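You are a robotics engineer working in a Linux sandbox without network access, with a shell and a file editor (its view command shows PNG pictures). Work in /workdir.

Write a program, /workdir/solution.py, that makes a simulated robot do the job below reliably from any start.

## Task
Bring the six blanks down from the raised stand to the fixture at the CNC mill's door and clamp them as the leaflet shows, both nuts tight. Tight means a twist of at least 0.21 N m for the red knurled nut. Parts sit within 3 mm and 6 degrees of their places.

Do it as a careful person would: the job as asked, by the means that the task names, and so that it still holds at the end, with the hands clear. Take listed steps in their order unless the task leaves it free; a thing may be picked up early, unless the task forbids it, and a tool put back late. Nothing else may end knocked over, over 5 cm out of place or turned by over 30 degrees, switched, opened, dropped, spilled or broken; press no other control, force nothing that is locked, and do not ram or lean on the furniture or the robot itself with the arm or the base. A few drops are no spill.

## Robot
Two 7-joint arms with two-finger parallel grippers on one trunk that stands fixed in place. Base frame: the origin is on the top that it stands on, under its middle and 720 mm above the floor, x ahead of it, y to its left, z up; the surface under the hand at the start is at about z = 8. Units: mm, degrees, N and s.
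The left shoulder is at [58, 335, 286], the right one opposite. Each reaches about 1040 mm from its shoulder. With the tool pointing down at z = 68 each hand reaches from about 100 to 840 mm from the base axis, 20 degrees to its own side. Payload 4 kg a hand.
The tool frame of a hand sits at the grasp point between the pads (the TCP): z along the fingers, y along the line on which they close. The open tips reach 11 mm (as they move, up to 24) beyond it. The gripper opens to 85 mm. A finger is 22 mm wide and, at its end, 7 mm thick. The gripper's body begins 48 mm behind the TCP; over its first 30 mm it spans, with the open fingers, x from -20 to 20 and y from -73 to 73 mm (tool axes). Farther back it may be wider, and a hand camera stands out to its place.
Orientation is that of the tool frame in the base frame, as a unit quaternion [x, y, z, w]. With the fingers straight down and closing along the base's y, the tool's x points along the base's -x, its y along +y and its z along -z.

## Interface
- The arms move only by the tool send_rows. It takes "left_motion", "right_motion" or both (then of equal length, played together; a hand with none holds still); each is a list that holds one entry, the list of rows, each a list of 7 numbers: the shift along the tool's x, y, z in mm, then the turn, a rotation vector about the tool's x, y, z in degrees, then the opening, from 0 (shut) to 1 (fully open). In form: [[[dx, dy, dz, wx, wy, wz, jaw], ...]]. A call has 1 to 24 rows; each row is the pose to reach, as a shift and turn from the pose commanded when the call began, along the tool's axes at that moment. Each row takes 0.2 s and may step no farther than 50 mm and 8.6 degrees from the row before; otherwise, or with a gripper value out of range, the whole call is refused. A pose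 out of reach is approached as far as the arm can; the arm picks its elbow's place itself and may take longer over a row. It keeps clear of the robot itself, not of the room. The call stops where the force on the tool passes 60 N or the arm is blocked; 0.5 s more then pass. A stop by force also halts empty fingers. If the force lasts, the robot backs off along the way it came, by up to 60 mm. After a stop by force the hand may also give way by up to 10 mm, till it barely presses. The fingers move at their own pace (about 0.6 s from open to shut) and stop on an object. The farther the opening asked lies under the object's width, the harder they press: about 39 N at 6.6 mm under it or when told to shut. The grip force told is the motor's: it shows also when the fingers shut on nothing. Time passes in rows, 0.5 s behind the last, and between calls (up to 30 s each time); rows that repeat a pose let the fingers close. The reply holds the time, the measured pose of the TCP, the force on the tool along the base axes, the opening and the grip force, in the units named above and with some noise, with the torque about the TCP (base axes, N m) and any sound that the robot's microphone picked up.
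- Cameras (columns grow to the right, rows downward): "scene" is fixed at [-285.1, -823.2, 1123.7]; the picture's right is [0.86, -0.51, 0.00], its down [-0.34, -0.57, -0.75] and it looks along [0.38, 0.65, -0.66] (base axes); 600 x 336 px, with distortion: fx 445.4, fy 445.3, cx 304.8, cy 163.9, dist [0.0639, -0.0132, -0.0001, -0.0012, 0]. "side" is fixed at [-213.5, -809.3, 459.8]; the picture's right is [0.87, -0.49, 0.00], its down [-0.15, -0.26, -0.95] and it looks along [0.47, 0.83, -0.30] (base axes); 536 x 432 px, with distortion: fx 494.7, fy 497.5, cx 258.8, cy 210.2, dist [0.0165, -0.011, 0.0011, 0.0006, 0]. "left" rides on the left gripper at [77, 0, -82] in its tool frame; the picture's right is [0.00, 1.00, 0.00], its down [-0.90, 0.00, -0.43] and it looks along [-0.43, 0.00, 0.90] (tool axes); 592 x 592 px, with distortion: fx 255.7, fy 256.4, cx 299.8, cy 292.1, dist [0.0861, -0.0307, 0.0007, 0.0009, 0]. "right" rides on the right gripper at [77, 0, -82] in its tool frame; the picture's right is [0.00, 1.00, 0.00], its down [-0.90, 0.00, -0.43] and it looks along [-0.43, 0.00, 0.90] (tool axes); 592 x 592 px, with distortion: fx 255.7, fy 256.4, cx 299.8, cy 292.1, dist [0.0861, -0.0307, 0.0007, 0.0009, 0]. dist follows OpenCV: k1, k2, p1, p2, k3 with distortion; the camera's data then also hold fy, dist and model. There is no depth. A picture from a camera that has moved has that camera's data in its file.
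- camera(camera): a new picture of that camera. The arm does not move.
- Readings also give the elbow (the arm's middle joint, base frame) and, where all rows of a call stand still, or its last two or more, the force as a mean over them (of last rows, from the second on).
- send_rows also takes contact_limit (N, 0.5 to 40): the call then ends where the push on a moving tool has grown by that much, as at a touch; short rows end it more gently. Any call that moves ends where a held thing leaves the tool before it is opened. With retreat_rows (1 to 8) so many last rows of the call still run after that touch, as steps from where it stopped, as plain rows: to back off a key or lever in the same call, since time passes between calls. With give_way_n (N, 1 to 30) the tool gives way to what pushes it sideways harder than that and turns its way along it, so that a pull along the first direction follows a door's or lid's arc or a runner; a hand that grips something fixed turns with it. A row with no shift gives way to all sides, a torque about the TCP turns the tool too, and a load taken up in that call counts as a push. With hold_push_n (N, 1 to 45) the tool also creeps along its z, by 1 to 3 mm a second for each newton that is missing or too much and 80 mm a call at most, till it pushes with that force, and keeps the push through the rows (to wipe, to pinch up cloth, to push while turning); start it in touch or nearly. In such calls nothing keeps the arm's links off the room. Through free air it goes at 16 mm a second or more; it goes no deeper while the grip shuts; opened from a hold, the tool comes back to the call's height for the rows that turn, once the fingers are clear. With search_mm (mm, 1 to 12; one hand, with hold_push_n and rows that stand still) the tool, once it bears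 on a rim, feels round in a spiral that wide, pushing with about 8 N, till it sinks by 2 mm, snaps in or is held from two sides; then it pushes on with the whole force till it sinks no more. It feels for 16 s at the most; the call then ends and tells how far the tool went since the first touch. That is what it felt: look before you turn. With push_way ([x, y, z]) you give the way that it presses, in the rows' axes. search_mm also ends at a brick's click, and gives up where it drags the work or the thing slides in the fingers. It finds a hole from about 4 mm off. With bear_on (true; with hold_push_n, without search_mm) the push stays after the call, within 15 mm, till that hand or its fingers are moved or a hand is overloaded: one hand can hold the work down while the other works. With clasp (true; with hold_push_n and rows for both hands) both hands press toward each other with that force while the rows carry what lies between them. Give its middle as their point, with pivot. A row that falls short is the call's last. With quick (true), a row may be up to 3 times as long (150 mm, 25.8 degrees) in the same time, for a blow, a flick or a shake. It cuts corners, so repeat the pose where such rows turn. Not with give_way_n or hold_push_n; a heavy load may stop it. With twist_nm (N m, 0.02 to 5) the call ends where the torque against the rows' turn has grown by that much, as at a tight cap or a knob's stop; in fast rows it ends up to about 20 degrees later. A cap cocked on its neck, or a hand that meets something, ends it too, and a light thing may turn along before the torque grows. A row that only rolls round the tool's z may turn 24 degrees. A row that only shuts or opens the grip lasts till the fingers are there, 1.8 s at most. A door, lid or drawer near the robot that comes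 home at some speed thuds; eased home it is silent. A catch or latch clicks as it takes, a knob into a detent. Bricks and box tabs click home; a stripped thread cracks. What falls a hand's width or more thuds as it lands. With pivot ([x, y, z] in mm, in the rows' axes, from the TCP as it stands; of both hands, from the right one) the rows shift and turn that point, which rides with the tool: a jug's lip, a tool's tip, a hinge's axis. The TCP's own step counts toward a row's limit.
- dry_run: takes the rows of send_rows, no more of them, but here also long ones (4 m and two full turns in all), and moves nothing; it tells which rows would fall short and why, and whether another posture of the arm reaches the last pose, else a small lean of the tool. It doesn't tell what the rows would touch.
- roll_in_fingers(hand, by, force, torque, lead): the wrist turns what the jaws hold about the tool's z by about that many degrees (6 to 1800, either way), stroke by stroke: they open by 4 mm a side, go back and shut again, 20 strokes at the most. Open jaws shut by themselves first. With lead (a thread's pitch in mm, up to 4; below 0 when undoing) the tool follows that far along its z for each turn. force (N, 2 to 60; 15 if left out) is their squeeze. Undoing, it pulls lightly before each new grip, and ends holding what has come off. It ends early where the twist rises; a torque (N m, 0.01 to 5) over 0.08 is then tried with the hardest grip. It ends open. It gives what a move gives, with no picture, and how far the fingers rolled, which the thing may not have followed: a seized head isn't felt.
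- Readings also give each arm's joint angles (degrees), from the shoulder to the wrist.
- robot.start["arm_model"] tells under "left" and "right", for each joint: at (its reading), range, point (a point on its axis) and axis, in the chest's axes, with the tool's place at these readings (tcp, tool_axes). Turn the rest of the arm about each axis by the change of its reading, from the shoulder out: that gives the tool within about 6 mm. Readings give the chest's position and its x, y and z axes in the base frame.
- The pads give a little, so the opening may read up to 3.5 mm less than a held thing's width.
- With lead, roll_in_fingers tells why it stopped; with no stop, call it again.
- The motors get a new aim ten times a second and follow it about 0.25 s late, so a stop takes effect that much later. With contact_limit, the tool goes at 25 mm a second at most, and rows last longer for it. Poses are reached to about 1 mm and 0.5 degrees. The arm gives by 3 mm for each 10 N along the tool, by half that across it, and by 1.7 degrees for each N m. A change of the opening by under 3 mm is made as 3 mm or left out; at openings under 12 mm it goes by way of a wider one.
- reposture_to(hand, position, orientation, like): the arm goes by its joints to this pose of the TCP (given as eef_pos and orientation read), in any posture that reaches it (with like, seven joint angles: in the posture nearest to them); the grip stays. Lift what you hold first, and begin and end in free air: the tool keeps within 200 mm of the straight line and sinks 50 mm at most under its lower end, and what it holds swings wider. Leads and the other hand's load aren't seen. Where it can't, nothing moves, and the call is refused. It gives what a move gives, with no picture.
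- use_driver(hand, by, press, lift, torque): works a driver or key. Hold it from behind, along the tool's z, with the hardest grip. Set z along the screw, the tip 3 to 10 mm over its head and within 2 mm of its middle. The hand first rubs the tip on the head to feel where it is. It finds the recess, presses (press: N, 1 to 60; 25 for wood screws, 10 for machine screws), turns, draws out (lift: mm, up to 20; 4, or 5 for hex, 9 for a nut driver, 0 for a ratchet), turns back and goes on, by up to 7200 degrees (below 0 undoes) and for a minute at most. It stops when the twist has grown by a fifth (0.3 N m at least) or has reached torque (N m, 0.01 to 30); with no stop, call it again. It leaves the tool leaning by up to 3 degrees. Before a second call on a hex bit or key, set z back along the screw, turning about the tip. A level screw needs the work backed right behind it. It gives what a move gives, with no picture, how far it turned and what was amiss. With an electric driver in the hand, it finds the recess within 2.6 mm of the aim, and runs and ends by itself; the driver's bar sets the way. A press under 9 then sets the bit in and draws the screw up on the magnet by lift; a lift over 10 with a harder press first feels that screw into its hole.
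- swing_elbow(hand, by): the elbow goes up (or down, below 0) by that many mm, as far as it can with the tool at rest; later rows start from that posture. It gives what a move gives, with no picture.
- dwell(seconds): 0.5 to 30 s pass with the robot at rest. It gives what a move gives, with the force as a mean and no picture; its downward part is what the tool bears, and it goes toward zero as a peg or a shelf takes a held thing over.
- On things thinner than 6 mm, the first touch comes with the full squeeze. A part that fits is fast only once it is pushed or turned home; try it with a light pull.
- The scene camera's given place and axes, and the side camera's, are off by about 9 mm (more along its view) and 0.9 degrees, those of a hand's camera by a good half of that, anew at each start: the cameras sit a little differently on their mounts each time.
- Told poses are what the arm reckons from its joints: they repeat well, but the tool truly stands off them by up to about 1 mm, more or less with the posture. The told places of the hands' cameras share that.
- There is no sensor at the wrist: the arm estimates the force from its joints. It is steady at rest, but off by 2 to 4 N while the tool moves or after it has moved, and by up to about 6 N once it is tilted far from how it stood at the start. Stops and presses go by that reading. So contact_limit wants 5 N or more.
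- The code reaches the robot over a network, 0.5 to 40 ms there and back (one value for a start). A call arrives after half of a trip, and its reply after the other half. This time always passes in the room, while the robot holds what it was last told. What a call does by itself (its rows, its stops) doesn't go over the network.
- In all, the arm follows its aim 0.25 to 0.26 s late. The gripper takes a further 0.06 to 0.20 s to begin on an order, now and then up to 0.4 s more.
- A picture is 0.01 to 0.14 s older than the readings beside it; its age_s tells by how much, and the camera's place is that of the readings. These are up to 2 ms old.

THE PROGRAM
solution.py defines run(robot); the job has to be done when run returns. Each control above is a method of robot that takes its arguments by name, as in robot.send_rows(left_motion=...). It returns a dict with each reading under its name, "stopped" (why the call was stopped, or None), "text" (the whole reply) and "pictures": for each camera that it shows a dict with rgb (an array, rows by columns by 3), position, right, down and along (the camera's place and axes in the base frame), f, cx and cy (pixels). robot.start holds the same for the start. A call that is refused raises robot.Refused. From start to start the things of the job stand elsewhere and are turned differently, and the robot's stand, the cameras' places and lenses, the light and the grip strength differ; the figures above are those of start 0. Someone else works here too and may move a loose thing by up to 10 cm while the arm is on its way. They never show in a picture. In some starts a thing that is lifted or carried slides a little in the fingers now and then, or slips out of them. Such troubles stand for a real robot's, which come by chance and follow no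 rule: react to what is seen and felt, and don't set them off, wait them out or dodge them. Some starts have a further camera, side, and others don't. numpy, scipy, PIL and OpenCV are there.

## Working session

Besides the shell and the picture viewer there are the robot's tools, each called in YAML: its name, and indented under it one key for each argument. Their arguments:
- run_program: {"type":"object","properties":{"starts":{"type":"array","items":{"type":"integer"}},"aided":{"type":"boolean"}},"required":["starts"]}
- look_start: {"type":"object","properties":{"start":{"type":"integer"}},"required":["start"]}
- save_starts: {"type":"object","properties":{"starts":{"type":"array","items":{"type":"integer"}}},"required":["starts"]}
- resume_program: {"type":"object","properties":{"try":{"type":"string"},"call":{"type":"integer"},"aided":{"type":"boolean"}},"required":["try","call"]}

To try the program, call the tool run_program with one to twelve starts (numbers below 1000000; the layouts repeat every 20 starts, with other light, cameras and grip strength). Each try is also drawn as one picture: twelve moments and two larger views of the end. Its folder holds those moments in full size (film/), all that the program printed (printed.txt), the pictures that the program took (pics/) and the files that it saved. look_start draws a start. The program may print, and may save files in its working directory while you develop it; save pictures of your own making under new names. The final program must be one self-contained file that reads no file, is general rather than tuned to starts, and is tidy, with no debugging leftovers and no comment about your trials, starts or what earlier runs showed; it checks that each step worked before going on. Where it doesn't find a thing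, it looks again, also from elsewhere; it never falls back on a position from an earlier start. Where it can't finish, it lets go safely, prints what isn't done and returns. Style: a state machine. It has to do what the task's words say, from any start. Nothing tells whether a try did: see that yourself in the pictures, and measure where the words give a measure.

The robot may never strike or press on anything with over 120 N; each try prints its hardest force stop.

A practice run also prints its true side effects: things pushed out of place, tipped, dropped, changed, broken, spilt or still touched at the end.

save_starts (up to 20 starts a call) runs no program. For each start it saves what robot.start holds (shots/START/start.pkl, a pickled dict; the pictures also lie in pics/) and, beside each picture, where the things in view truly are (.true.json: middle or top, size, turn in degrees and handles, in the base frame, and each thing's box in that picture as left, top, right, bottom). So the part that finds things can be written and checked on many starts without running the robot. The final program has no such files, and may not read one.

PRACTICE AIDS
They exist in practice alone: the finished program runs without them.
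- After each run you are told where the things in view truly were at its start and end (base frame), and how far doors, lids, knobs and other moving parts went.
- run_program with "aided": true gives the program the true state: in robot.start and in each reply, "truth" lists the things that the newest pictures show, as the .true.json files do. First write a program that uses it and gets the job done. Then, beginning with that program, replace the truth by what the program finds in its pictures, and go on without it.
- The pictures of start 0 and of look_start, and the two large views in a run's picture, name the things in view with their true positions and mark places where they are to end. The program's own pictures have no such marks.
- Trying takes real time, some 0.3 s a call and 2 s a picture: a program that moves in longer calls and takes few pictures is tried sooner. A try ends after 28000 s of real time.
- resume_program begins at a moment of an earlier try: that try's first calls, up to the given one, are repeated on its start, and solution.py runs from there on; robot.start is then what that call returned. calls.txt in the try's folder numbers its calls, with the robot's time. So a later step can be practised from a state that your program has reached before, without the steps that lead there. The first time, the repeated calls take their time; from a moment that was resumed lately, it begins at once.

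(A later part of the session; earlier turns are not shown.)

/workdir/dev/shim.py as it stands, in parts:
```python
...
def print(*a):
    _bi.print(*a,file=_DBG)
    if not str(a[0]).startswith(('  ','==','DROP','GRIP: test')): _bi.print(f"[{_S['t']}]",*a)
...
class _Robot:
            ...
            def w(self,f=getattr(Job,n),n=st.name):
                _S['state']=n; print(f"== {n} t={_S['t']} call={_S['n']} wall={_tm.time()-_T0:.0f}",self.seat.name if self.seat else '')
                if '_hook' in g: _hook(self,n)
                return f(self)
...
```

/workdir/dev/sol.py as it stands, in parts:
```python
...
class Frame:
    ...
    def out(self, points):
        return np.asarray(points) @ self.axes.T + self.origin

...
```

```bash
cd /workdir && sed -n '/== TIGHTEN.*brass/,/== RELEASE/p' runs/022_start56/debug.txt | sed -E 's/ q\[[^]]*\] el[0-9]+//; s/\{.twist_nm.: ([0-9.]+)\}/T\1/' | cut -c1-130; sed -n '/== RUN_DOWN.*brass/,/== TIGHTEN/p' runs/022_start56/debug.txt | grep twist_nm | sed -E 's/ q\[[^]]*\] el[0-9]+//; s/\{.twist_nm.: ([0-9.]+)\}/T\1/' | cut -c1-130
```

```text
== TIGHTEN t=1085.2 call=557 wall=1681 knurled nut over the brass blanks
  1086.1 r [ 212.7  284.9  127.3 -101.2   -0.1] w38.1 g0.0 F[ 0.2 -0.3  0.2] Tz-0.03  
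  1088.0 r [212.6 285.  128.3 -92.4  -0.2] w29.7 g33.8 F[-2.4 -1.2  1.3] Tz0.14  
  1089.1 r [212.7 284.9 128.3 -97.4  -0.1] w29.1 g33.7 F[-1.5 -0.3 -0.2] Tz-0.05 T0.75 
  1090.2 r [213.6 284.8 128.2 -97.4  -0.1] w37.2 g0.1 F[-0.7 -0.6  0.6] Tz-0.02  
  1091.7 r [212.8 284.7 127.5 -98.5  -0.1] w29.1 g33.6 F[-1.3 -0.3  0.7] Tz-0.05  
  1092.8 r [ 212.8  284.4  127.5 -102.9   -0.1] w29.1 g33.8 F[-0.6 -0.4  0.8] Tz0.33 T0.75 
  1094.0 r [ 212.8  284.5  127.4 -103.5   -0.1] w38.1 g0.0 F[-1.   0.   0.5] Tz0.07  
  1095.7 r [ 213.   285.3  128.6 -104.4    0.4] w29.1 g34.1 F[-0.5  0.   0.4] Tz0.04  
  1097.2 r [ 213.   285.2  128.6 -109.     0.4] w29.1 g33.9 F[-0.3 -0.9  1.6] Tz0.28 T0.75 
  1098.3 r [ 213.   285.2  128.5 -109.4    0.4] w38.4 g0.0 F[-0.7 -0.5  1.4] Tz0.05  
  1099.8 r [ 212.9  284.5  127.9 -110.4   -0.1] w29.7 g33.7 F[-0.8  0.   1.1] Tz0.06  
  1101.3 r [ 212.9  284.3  127.8 -115.4   -0.1] w30.0 g33.4 F[-3.3  0.7  0.4] Tz0.2 T0.75 
  1102.4 r [ 213.8  284.4  127.5 -115.6   -0.1] w37.5 g0.1 F[ 0.2  0.1 -0.1] Tz-0.01  
  1103.9 r [ 212.8  284.2  128.5 -116.5   -0.1] w30.0 g33.5 F[-0.3  0.3  1. ] Tz0.03  
  1105.4 r [ 212.9  284.2  128.5 -121.2   -0.2] w30.0 g33.7 F[-1.4 -0.3  0.7] Tz0.16 T0.75 
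  1106.5 r [ 212.9  284.2  128.4 -121.7   -0.1] w38.1 g0.0 F[-0.3 -0.5  0.5] Tz0.02  
  1108.2 r [ 213.3  285.3  128.1 -122.4    0. ] w30.0 g33.7 F[0.6 1.2 0.1] Tz0.05  
  1109.3 r [ 213.3  285.   128.  -127.2   -0.1] w29.7 g34.0 F[-0.1 -0.6  0.3] Tz0.27 T0.75 
  1110.4 r [ 213.2  285.1  128.  -127.3    0.2] w37.5 g0.0 F[-0.3  0.   0.8] Tz0.17  
  1112.2 r [ 213.3  285.   128.2 -128.7   -0.1] w29.7 g33.9 F[-0.2  0.5  0.9] Tz0.14  
  1113.3 r [ 212.8  284.2  128.  -133.3    0. ] w29.1 g34.3 F[-2.  -0.3  0. ] Tz0.2 T0.75 
  1114.5 r [ 212.9  284.2  127.9 -133.8    0. ] w38.1 g0.1 F[-1.4 -0.2  0.4] Tz0.14  
The knurled nut over the brass blanks bears 0.26 N m.
== RELEASE t=1114.5 call=579 wall=1731 knurled nut over the brass blanks
  924.4 r [212.9 284.2 127.9 117.2  -0.1] w29.7 g33.9 F[-3.9  1.4  0.1] Tz0.12 T0.3 
  935.7 r [213.  283.2 127.6 117.2   0.4] w29.7 g33.3 F[ 2.1 -3.5  0.4] Tz-0.01 T0.3 
  946.6 r [213.3 283.6 127.3 117.3  -0. ] w29.7 g34.5 F[-1.3 -3.4  1.3] Tz0.17 T0.3 
  957.3 r [213.1 283.9 127.8 117.3   0.2] w29.7 g34.3 F[-0.9 -1.7 -0.1] Tz0.12 T0.3 
  968.8 r [212.8 284.1 127.1 117.7   0.1] w29.1 g33.9 F[-0.4  0.3 -0.9] Tz0.03 T0.3 
  981.0 r [213.  283.8 127.5 117.3   0.3] w29.1 g33.3 F[-3.5 -1.9  1.5] Tz0.1 T0.3 
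  994.7 r [212.9 284.2 127.1 117.5  -0.1] w29.1 g33.7 F[-0.1  0.8  0.9] Tz0.05 T0.3 
  1006.0 r [213.4 283.6 128.4 117.5   0. ] w29.1 g33.6 F[-1.6 -3.4  2. ] Tz0.11 T0.3 
  1018.3 r [212.9 284.2 127.4 117.7   0. ] w29.1 g33.6 F[-0.6  1.2 -3.6] Tz0.12 T0.3 
  1029.9 r [212.9 284.1 127.7 117.3  -0.1] w29.1 g33.9 F[-1.4 -3.8  0.4] Tz0.14 T0.3 
  1040.4 r [212.7 284.  128.  117.3  -0.3] w29.1 g33.6 F[-1.1 -0.4  1. ] Tz0.1 T0.3 
  1052.3 r [212.7 284.4 127.7 117.3   0.2] w29.1 g34.0 F[-3.6  0.2  0.3] Tz0.07 T0.3 
  1063.5 r [213.1 283.7 128.2 117.1   0.4] w29.1 g33.9 F[-0.9 -3.1  0.8] Tz0.21 T0.3 
  1074.2 r [213.  284.1 128.1 118.2  -0.5] w28.8 g34.1 F[-1.8  0.8  0.7] Tz0.21 T0.3 
  1081.8 r [212.9 284.8 128.7 -99.2  -0.2] w28.8 g33.2 F[-0.7  0.6 -0.1] Tz-0.16 T0.3 ['stopped in row 3 (right hand): the torque 
  1085.2 r [ 212.7  284.8  127.4 -101.4   -0.1] w28.8 g33.2 F[-1.1 -0.5 -0.4] Tz-0.21 T0.3 ['stopped in row 3 (right hand): the to
```

```bash
cd /workdir && cat > dev/n1.py <<'E'
import re,glob,sys,numpy as np
pat=re.compile(r'^\s+([\d.]+) ([lr]) \[([^\]]*)\] w([\d.]+) g([-\d.]+) F\[([^\]]*)\] Tz([-\d.]+)(.*)')
for f in sorted(sum([glob.glob(f'runs/{a}*/debug.txt') for a in sys.argv[1:]],[])):
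    state=None; prev=None; out=[]; total=0
    for l in open(f):
        if l.startswith('=='):
            state=l.split()[1]
            if state=='START_THREAD': total=0; out=[]
            if state=='TIGHTEN': out.append(f'| T@{total:.0f}:')
            if state=='RUN_DOWN': out.append('R')
            if state=='RELEASE' and out: print(f.split('/')[1],prev[1],f'lean{prev[2][4]:.0f} g{g:.0f}',' '.join(out)); out=[]
            continue
        m=pat.match(l)
        if not m: continue
        cur=(float(m[1]),m[2],np.array(m[3].split(),float),float(m[4]),float(m[5]),float(m[7]),m[8])
        if prev and state in('START_THREAD','RUN_DOWN','TIGHTEN'):
            d=(prev[2][3]-cur[2][3]+10)%360-10
            if state=='START_THREAD' and cur[4]>5: total+=d
            if 'twist_nm' in cur[6]:
                total+=d; g=cur[4]
                if state=='RUN_DOWN' and 'stopped' in cur[6]: out.append(f'{total:.0f}({d:.0f})')
            if state=='TIGHTEN' and 'twist_nm' in prev[6]: out.append(f'{100*(prev[5]-cur[5]):.0f}')
        prev=cur
E
python dev/n1.py 013 016 019 022
```

```text
016_start43 r lean15 g25 R 81(26) 463(21) 1111(47) 1336(45) 1419(23) 2049(29) 2173(4) 2177(4) | T@2177: -13 12 -16
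016_start43 r lean-0 g25 R 313(73) 1958(144) 2269(11) 2401(132) | T@2401: 1 1 -7 20 5 5 34 -3 -6 3 -31 -4 18 -14 R 2727(15) 2742(15) | T@2742: 3 5 4 18 21 12 3 -17 -3
016_start51 r lean0 g27 R 2357(16) 2373(16) | T@2373: -13 -19 -21 36 22 1 -13 -13
016_start51 r lean-0 g27 R 936(96) 2194(57) 2195(1) | T@2195: -8 -8 -10
019_start16 r lean15 g21 R 701(41) 1592(50) 2180(48) 2200(20) | T@2200: -11 10 8 5 16 16 14 12 22 9 -1 18 32 18
019_start16 r lean-0 g20 R 2205(13) 2254(49) | T@2254: 4 5 -9 28 26 13 15 8
019_start24 r lean0 g45 R 2160(118) 2179(19) | T@2179: -21 1 9 5 25 38 42 27
019_start24 r lean-0 g45 R 2187(146) 2192(5) | T@2192: -31 18 24 28 40 23 18 0
019_start30 r lean15 g29 R 2186(31) 2195(9) | T@2195: -18 -3 24 31 24 17 3 -2
019_start30 r lean0 g28 R 2191(149) 2200(8) | T@2200: -22 6 25 42 13 23 6 14
019_start31 r lean0 g22 R 2200(10) 2212(12) | T@2212: -5 3 30 13 4 17 4 24
019_start31 r lean0 g21 R 2176(135) 2194(17) | T@2194: -11 12 -1 17 32 18 5 4 8 8 18 29 25 19
022_start54 r lean15 g38 R 493(23) 613(60) 756(24) 1284(48) 1300(16) | T@1300: 5 0 -6 -14 21 8 -8 -2 16 -7 5 3 16 1 5 -13 4 -3 5 -12 -12 0 8 20 -4 2 R 1453(29) 1544(31) 1896(52) 2183(47) 2205(22) | T@2205: -15 16 23 29 21 -14 47 33
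022_start54 r lean0 g39 R 227(137) 2183(6) 2187(4) | T@2187: -18 23 15 36 11 31 27 20
022_start55 r lean15 g44 R 295(60) 619(23) 946(27) 1478(52) 1876(37) 2183(7) 2191(7) | T@2191: -31 10 36 34 39 47 29 13
022_start55 r lean0 g44 R 2176(134) 2185(8) | T@2185: -17 5 13 16 26 45 23 8
022_start56 r lean15 g34 R 2180(21) 2187(7) | T@2187: -14 29 26 11 4 32 25 41
022_start56 r lean0 g34 R 2199(7) 2208(9) | T@2208: -18 -3 26 23 21 14 10 6
022_start57 r lean15 g24 R 109(48) 882(53) 1381(20) 1739(58) 2189(29) 2192(2) | T@2192: -27 23 30 39 37 7 -13 47
022_start57 r lean0 g25 R 2188(148) 2199(11) | T@2199: -4 2 28 33 33 17 1 20
```

```bash
cd /workdir && f(){ sed -E 's/ q\[[^]]*\] el[0-9]+//; s/\{.like.*//' | cut -c1-$1; }; sed -n '/== APPROACH.*bell clamp over the brass/,/== CHOOSE.*nut/p' runs/022_start56/debug.txt | f 210 | head -75
```

```text
== APPROACH t=319.9 call=194 wall=479 bell clamp over the brass blanks
  321.4 l [ 257.7  237.8  193.1 -105.4   30. ] w42.3 g0.0 F[-2.   1.   0.6] Tz-0.4  
  323.0 l [ 242.2  163.4   94.5 -100.1   25.2] w42.3 g0.0 F[-2.3  0.2  1.7] Tz-0.12 
  PIC 39
  FOUND 0.3s brass[248.5 283.6  89. ] tilt0@-110 m0.92 <brass err[-0.5 -1.4 -0. ] t0> | brass[194.3 251.9  89. ] tilt0@-38 m0.84 <brass err[-0.7 -1.1 -0. ] t0> | knurl[166.3 163.8  15. ] tilt0@-144 m0.83 <red k
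== GRIP t=323.0 call=197 wall=485 bell clamp over the brass blanks
  324.2 l [ 242.6  160.3   80.3 -100.2   25.1] w42.3 g0.1 F[-1.5 -1.6  0.7] Tz-0.01  
  326.9 l [242.8 160.6  35.5 -99.8  24.8] w42.3 g0.1 F[-1.8  0.4  1. ] Tz0.02 {'contact_limit': 12} 
  328.3 l [243.  160.4  35.5 -99.8  24.8] w23.2 g33.2 F[-1.3 -0.2  0.7] Tz0.02  
  329.8 l [241.7 159.5  94.9 -99.8  24.8] w23.2 g34.2 F[-0.1  0.3  0.1] Tz-0.04  
== CARRY t=329.8 call=201 wall=494 bell clamp over the brass blanks
  331.5 l [ 241.7  229.8  205.7 -100.    24.7] w23.2 g34.5 F[-0.4 -0.9 -2. ] Tz-0.01 
  332.9 l [213.3 286.6 181.7 -75.1  24.8] w23.2 g33.8 F[-1.2 -0.7 -1.4] Tz0.14 
== LOWER t=332.9 call=203 wall=500 bell clamp over the brass blanks
  PIC 40
  HELD was [-0.4  0.  16.3] 24.8 now [-0.4  0.  16.3] 24.8 same bell [213.3 286.4 181.2] tilt0@-179 m0.79 <bell  err[ 1.4 -1.6  0.2] t0> 
  334.5 l [213.8 285.7 170.2 -75.1  24.6] w23.2 g33.6 F[-0.3 -0.6 -2.1] Tz0.22 {'contact_limit': 12} 
  335.4 l [213.2 286.2 164.9 -75.1  24.6] w23.2 g33.2 F[ 0.1 -0.5 -1.7] Tz0.09  
  340.0 l [214.4 282.9 109.  -75.1  24.8] w23.2 g33.3 F[ 1.6 -3.   0. ] Tz0.27 {'contact_limit': 12} ['stopped in row 21 (left hand): the force on the tool changed by as much as was asked']
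== RELEASE t=340.0 call=207 wall=518 bell clamp over the brass blanks
  341.4 l [214.3 282.9 108.9 -75.3  24.7] w28.8 g0.1 F[ 1.3 -1.9  0. ] Tz0.33  
  343.1 l [213.7 283.1 169.1 -75.2  24.5] w28.8 g0.1 F[-0.7 -0.9  0.4] Tz-0.18  
  344.1 l [213.7 283.2 169.1 -75.2  24.6] w41.7 g0.1 F[-0.7 -0.8  0.7] Tz-0.18  
== CHECK t=344.1 call=210 wall=523 bell clamp over the brass blanks
  PIC 41
  346.6 l [258.8 316.6 173.2 -74.5  10.8] w42.0 g0.0 F[-1.6 -0.5  1.8] Tz0.05 
  349.0 l [303.7 397.1 193.  -75.5   0.1] w42.0 g0.1 F[ 0.  -1.5  0.2] Tz0.06 
  350.4 l [303.6 397.  192.9 -75.5   0.1] w85.1 g0.0 F[ 0.  -1.4  0.3] Tz0.06  
  PIC 42
  THERE True [-0.1 -2.5  1.5] m0.65 m0.59 bell [212.9 417.8 107.8] tilt0@0 m0.00 <bell  err[ 0.9  0.8 -0.2] t0>
  THERE False None m0.88 m0.00 bell [213.6 285.8 107.8] tilt0@0 m0.00 <bell  err[ 0.6  1.8 -0.2] t0>
  352.8 l [257.3 259.1 265.4 -91.7   6.5] w85.1 g0.1 F[-1.8 -1.6  1.8] Tz-0.22 
  355.4 l [ 258.3  105.9  192.8 -110.4   30. ] w85.1 g0.1 F[ 0.7 -1.3  1.2] Tz0.08 
  PIC 43
  THERE False [-0.  -3.9  2.2] m0.88 m0.00 m0.68 bell [213.6 285.8 107.8] tilt0@0 m0.00 <bell  err[ 0.6  1.8 -0.2] t0>
  357.1 l [ 122.8  106.   192.8 -110.4   29.9] w85.1 g0.0 F[-0.3 -0.1  1.1] Tz-0.01 
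  PIC 44
  THERE False [-0.2 -3.9  2.1] m0.88 m0.00 m0.68 m0.63 bell [213.6 285.8 107.8] tilt0@0 m0.00 <bell  err[ 0.6  1.8 -0.2] t0>
  360.0 l [ 221.7  151.3  187.2 -109.7   12.2] w85.1 g0.0 F[-0.8 -0.7  0.4] Tz0.0 
  362.5 l [ 304.1  241.2  192.9 -110.4    0.1] w85.1 g0.1 F[-0.7 -0.5  0.5] Tz0.01 
  PIC 45
  THERE False [-0.2 -3.8  2. ] m0.88 m0.00 m0.68 m0.63 m0.62 bell [213.6 285.8 107.8] tilt0@0 m0.00 <bell  err[ 0.6  1.8 -0.2] t0>
  365.0 l [278.3 350.5 194.9 -57.7  -0.2] w85.1 g0.1 F[-1.4 -0.1  0.7] Tz-0.09 
  367.1 l [213.1 420.7 192.8  -5.2   0.1] w85.1 g0.1 F[ 0.5 -1.1  0.6] Tz0.25 
  PIC 46
  THERE False [-0.3 -3.4  1.5] m0.88 m0.00 m0.68 m0.63 m0.62 m0.62 bell [213.6 285.8 107.8] tilt0@0 m0.00 <bell  err[ 0.6  1.8 -0.2] t0>
CHECK: not seen in place: bell clamp over the brass blanks
== RECOVER t=367.1 call=226 wall=563 bell clamp over the brass blanks
  PIC 47
  FOUND 2.0s brass[196.2 315.1  89. ] tilt0@-115 m0.92 <brass err[ 1.2 -0.9  0. ] t0> | brass[250.5 284.7  89. ] tilt0@102 m0.80 <brass err[ 1.5  0.7 -0. ] t0> | steel[195.6 384.8  89. ] tilt0@-118 m0.79 <steel
== CHOOSE t=367.1 call=227 wall=567 bell clamp over the brass blanks
== SEARCH t=367.1 call=227 wall=567 bell clamp over the brass blanks
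== INSPECT t=367.1 call=227 wall=567 bell clamp over the brass blanks
  370.6 l [258.8 420.9 193.   -5.3   0.3] w85.1 g0.1 F[-0.4 -1.5  2.2] Tz-0.19 
  PIC 48
  372.3 l [259.3 350.7 213.7  -5.2   0.1] w85.1 g0.1 F[0.2 1.1 0.4] Tz-0.14 
  374.7 l [275.7 266.7 203.2 -58.2  14.9] w85.1 g0.1 F[ 0.6 -0.1  2.6] Tz-0.17 
  377.0 l [ 258.4  150.8  193.3 -110.1   30.2] w85.1 g0.1 F[-0.7 -0.5  0.3] Tz-0.3 
  PIC 49
  379.3 l [ 275.6  198.8  186.1 -109.4   13.6] w85.1 g0.1 F[ 0.2 -1.5  1.3] Tz0.07 
  381.4 l [ 303.4  241.3  192.8 -110.1   -0.1] w85.1 g0.1 F[ 0.3 -1.   2.6] Tz-0.07 
  PIC 50
  POSE bell clamp [213.6 285.8  92.8] bell [213.9 283.9 108.9] tilt0@37 m0.25 <bell  err[ 0.9 -0.1  0.9] t0>
== CHOOSE t=381.4 call=236 wall=595 bell clamp over the brass blanks
== APPROACH t=381.4 call=236 wall=596 bell clamp over the brass blanks
  392.6 l [ 210.2  372.3  258.3 -110.2   -0.2] w85.1 g0.1 F[-0.7 -2.3  0.5] Tz-0.04 
  395.1 l [ 244.2  561.7  311.1 -110.2   -0.2] w85.1 g0.0 F[-0.2 -0.3  0.2] Tz0.14 
  397.6 l [  82.7  763.6  320.7 -110.     0. ] w85.1 g0.0 F[ 0.5 -0.1  1.8] Tz-0.05 
  400.1 l [-239.9  799.9  289.6 -110.     0. ] w85.1 g0.1 F[-0.2 -1.   1.4] Tz-0.05 
  401.6 r [ 279.9 -239.9  300.  -165.1    0. ] w42.3 g0.1 F[-0.7 -0.8  0.8] Tz0.0  
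  403.5 r [ 257.9 -108.3  295.4 -150.3    6.2] w42.3 g0.0 F[-1.6  0.2  0. ] Tz0.02 
  405.2 r [ 293.    84.2  253.4 -142.    16.2] w42.3 g0.0 F[-0.9 -0.6  0.2] Tz-0.02 
  407.0 r [ 213.8  284.1  168.3 -130.    24.7] w42.3 g0.0 F[-1.2 -1.1  0.9] Tz0.07 
  PIC 51
== GRIP t=407.0 call=245 wall=623 bell clamp over the brass blanks
```

```bash
cd /workdir && f(){ sed -E 's/ q\[[^]]*\] el[0-9]+//; s/\{.like.*//' | cut -c1-$1; }; sed -n '/== GRIP.*nut over the brass/,/== RUN_DOWN/p' runs/022_start56/debug.txt | f 250 | head -75
```

```text
== GRIP t=813.1 call=447 wall=1259 knurled nut over the brass blanks
  814.6 r [166.6 165.3  59.3 -40.2  24.9] w47.3 g0.1 F[-0.2 -0.3  0. ] Tz-0.09  
  817.1 r [167.2 166.1  15.2 -39.7  24.7] w47.3 g0.1 F[-0.5 -0.2  0. ] Tz-0.04 {'contact_limit': 12} 
  818.0 r [167.5 166.2  15.2 -39.6  24.8] w29.7 g34.2 F[-0.8 -0.2  0.2] Tz-0.11  
  819.5 r [167.2 165.9  75.7 -40.3  25. ] w29.7 g34.1 F[-1.5  0.1 -0.2] Tz-0.14  
== CARRY t=819.5 call=451 wall=1268 knurled nut over the brass blanks
  820.4 r [167.1 165.7  95.2 -40.3  24.9] w29.7 g33.9 F[-1.5 -0.2  0. ] Tz-0.23 
  822.0 r [213.3 215.1 181.8 -39.9  24.8] w29.7 g34.0 F[ 0.   0.4 -0.4] Tz-0.05 
  823.3 r [213.2 284.4 161.2 -40.   24.9] w29.7 g33.7 F[-0.2 -0.6 -0.3] Tz-0.06 
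== LOWER t=823.3 call=454 wall=1273 knurled nut over the brass blanks
  PIC 65
  HELD was [-0.2  0.  16.1] 24.8 now [-11.4  -0.3  28. ] 32.8  knurl[217.  280.7 145.5] tilt8@143 m0.92 <red k err[  4.6  -4.7 -15.4] t1> PRIOR knurl[213.2 284.3 161. ] tilt0@-124 m0.00 <red k err[ 0.3 -0.7  0. ] t1>
LOWER: the knurled nut has turned in the fingers
== RECOVER t=823.3 call=455 wall=1275 knurled nut over the brass blanks
  824.5 r [212.8 284.5 182.5 -40.1  24.8] w29.7 g33.7 F[ 0.5 -0.3 -0.1] Tz-0.03  
== CARRY t=824.5 call=456 wall=1276 knurled nut over the brass blanks
  826.1 r [212.8 284.  161.4 -55.1  33.2] w29.7 g34.2 F[-0.1 -0.4 -0.4] Tz-0.02 
== LOWER t=826.1 call=457 wall=1279 knurled nut over the brass blanks
  PIC 66
  HELD was [-11.4  -0.3  28. ] 32.8 now [-11.4  -0.3  28. ] 32.8 same knurl[214.2 281.3 145.2] tilt0@-89 m0.92 <red k err[  2.2  -3.6 -16.8] t9> 
  827.4 r [211.4 287.8 166.4 -55.1  32.4] w29.7 g34.1 F[-1.5 -1.  -0.4] Tz-0.26 {'contact_limit': 12} 
  828.3 r [212.  287.  159.7 -55.1  32.8] w29.7 g33.4 F[-0.1  0.1  0.9] Tz-0.02  
  830.6 r [211.7 287.6 149.  -55.1  33.2] w29.7 g34.1 F[-0.1 -0.2  0.3] Tz0.02 {'contact_limit': 12} 
== START_THREAD t=830.6 call=461 wall=1287 knurled nut over the brass blanks
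  836.3 r [ 211.3  287.5  148.3 -145.1   33.3] w29.7 g33.1 F[-1.6 -0.3  0.7] Tz-0.03  
  837.2 r [ 211.6  287.4  155.1 -145.    33.3] w29.7 g34.1 F[-0.9 -1.7 -0.4] Tz0.07  
START_THREAD: the nut has not caught the thread
== RECOVER t=837.2 call=463 wall=1299 knurled nut over the brass blanks
  838.4 r [ 211.8  288.3  182.7 -145.    33.3] w29.7 g33.7 F[-1.3 -0.3 -0.3] Tz-0.1  
== CARRY t=838.4 call=464 wall=1300 knurled nut over the brass blanks
  840.7 r [ 213.3  284.7  162.  -125.2   32.8] w29.7 g33.5 F[-2.  -0.4  0.2] Tz-0.2 
== LOWER t=840.7 call=465 wall=1304 knurled nut over the brass blanks
  PIC 67
  HELD was [-11.4  -0.3  28. ] 32.8 now [-11.4  -0.3  28. ] 32.8 same knurl[211.2 282.4 145.7] tilt0@-36 m0.92 <red k err[ -2.9  -2.6 -16.3] t8> 
  842.0 r [ 215.   286.8  166.4 -125.2   33. ] w29.7 g34.0 F[-1.4 -1.1  0.8] Tz-0.13 {'contact_limit': 12} 
  842.9 r [ 215.2  286.9  159.6 -125.2   32.6] w29.7 g34.0 F[-0.7 -1.2 -0.8] Tz-0.01  
  845.2 r [ 215.3  287.   148.6 -125.1   32.8] w29.7 g33.2 F[ 0.2 -0.4  0.5] Tz0.19 {'contact_limit': 12} 
== START_THREAD t=845.2 call=469 wall=1313 knurled nut over the brass blanks
  846.5 r [ 214.7  286.5  148.5 -144.9   32.9] w29.7 g34.2 F[-0.4 -0.9  0.4] Tz0.07  
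  847.4 r [ 215.2  287.4  155.2 -144.8   32.9] w29.7 g34.1 F[-0.7 -1.1 -1.2] Tz-0.04  
START_THREAD: the nut has not caught the thread
== RECOVER t=847.4 call=471 wall=1316 knurled nut over the brass blanks
  848.5 r [ 215.1  286.7  181.4 -144.8   32.6] w29.7 g33.3 F[-0.4  0.4  0.2] Tz-0.11  
== CARRY t=848.5 call=472 wall=1318 knurled nut over the brass blanks
  851.1 r [269.   85.7 168.1 179.7  36.3] w29.7 g34.0 F[-1.1  0.5 -0.2] Tz0.21 
  853.0 r [213.1  90.6  74.5 165.1  32.8] w29.7 g33.7 F[ 0.3 -0.2  0. ] Tz0.3 
== LOWER t=853.0 call=474 wall=1326 knurled nut over the brass blanks
  PIC 68
  HELD was [-11.4  -0.3  28. ] 32.8 now [-11.4  -0.3  28. ] 32.8 same knurl[210.2  91.7  58.2] tilt0@71 m0.92 <red k err[ -3.8   1.6 -15.8] t8> 
  855.3 r [215.8  89.8  43.4 165.1  32.8] w29.7 g33.7 F[-0.2 -0.8 -0.3] Tz0.33 {'contact_limit': 12} 
  856.2 r [215.4  89.   37.6 165.1  32.8] w29.7 g33.6 F[-1.5  0.6 -0.2] Tz0.24  
  858.3 r [216.2  89.6  28.1 165.1  32.8] w29.7 g33.9 F[-1.5  1.  -0.1] Tz0.25 {'contact_limit': 12} 
== RELEASE t=858.3 call=478 wall=1335 knurled nut over the brass blanks
  859.4 r [216.2  89.7  28.  165.1  32.8] w34.4 g0.1 F[-1.3  1.   0.2] Tz0.25  
  861.1 r [215.9  89.3  87.6 165.   32.7] w34.7 g0.0 F[-1.5 -0.9  0. ] Tz0.21  
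  862.2 r [215.9  89.3  87.5 165.   32.7] w47.6 g0.1 F[-1.5 -0.9  0. ] Tz0.21  
== CHOOSE t=862.2 call=481 wall=1339 knurled nut over the brass blanks
== SEARCH t=862.2 call=481 wall=1339 knurled nut over the brass blanks
== INSPECT t=862.2 call=481 wall=1339 knurled nut over the brass blanks
  865.9 r [212.8   1.  107.  165.2   0.3] w47.6 g0.0 F[-1.2 -1.   1. ] Tz0.01 
  867.2 r [213.2   0.8 107.  165.1  -0.1] w85.1 g0.0 F[-1.6 -0.4 -0.1] Tz-0.02  
  PIC 69
  869.4 r [ 168.   180.5  106.  -160.     0.1] w85.1 g0.1 F[-1.2 -0.8  1.4] Tz0.11 
  PIC 70
  873.3 r [ 78.1  90.1 106.6 -90.2   0.2] w85.1 g0.0 F[ 0.6  0.2 -0.2] Tz0.11 
  PIC 71
  POSE knurled nut [213.3  90.6   6.8] knurl[218.   89.1  15.6] tilt0@-124 m0.85 <red k err[-0.   1.1  0.6] t0>
== CHOOSE t=873.3 call=488 wall=1360 knurled nut over the brass blanks
== APPROACH t=873.3 call=488 wall=1360 knurled nut over the brass blanks
  880.4 r [ 78.1  90.4 106.5 -90.2   0.2] w47.3 g0.1 F[-1.3  1.1  0.1] Tz0.13  
  884.8 r [149.6  95.   88.4 -30.7   2.4] w47.3 g0.1 F[-1.5  0.2  1. ] Tz0.12 
  889.4 r [217.9  88.9  74.6  29.8  19.9] w47.3 g0.1 F[-1.3  0.3 -0.1] Tz0.07 
  PIC 72
== GRIP t=889.4 call=492 wall=1377 knurled nut over the brass blanks
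  890.4 r [218.6  89.7  61.4  30.2  19.8] w47.3 g0.0 F[-0.7  0.1 -0.2] Tz0.08  
```

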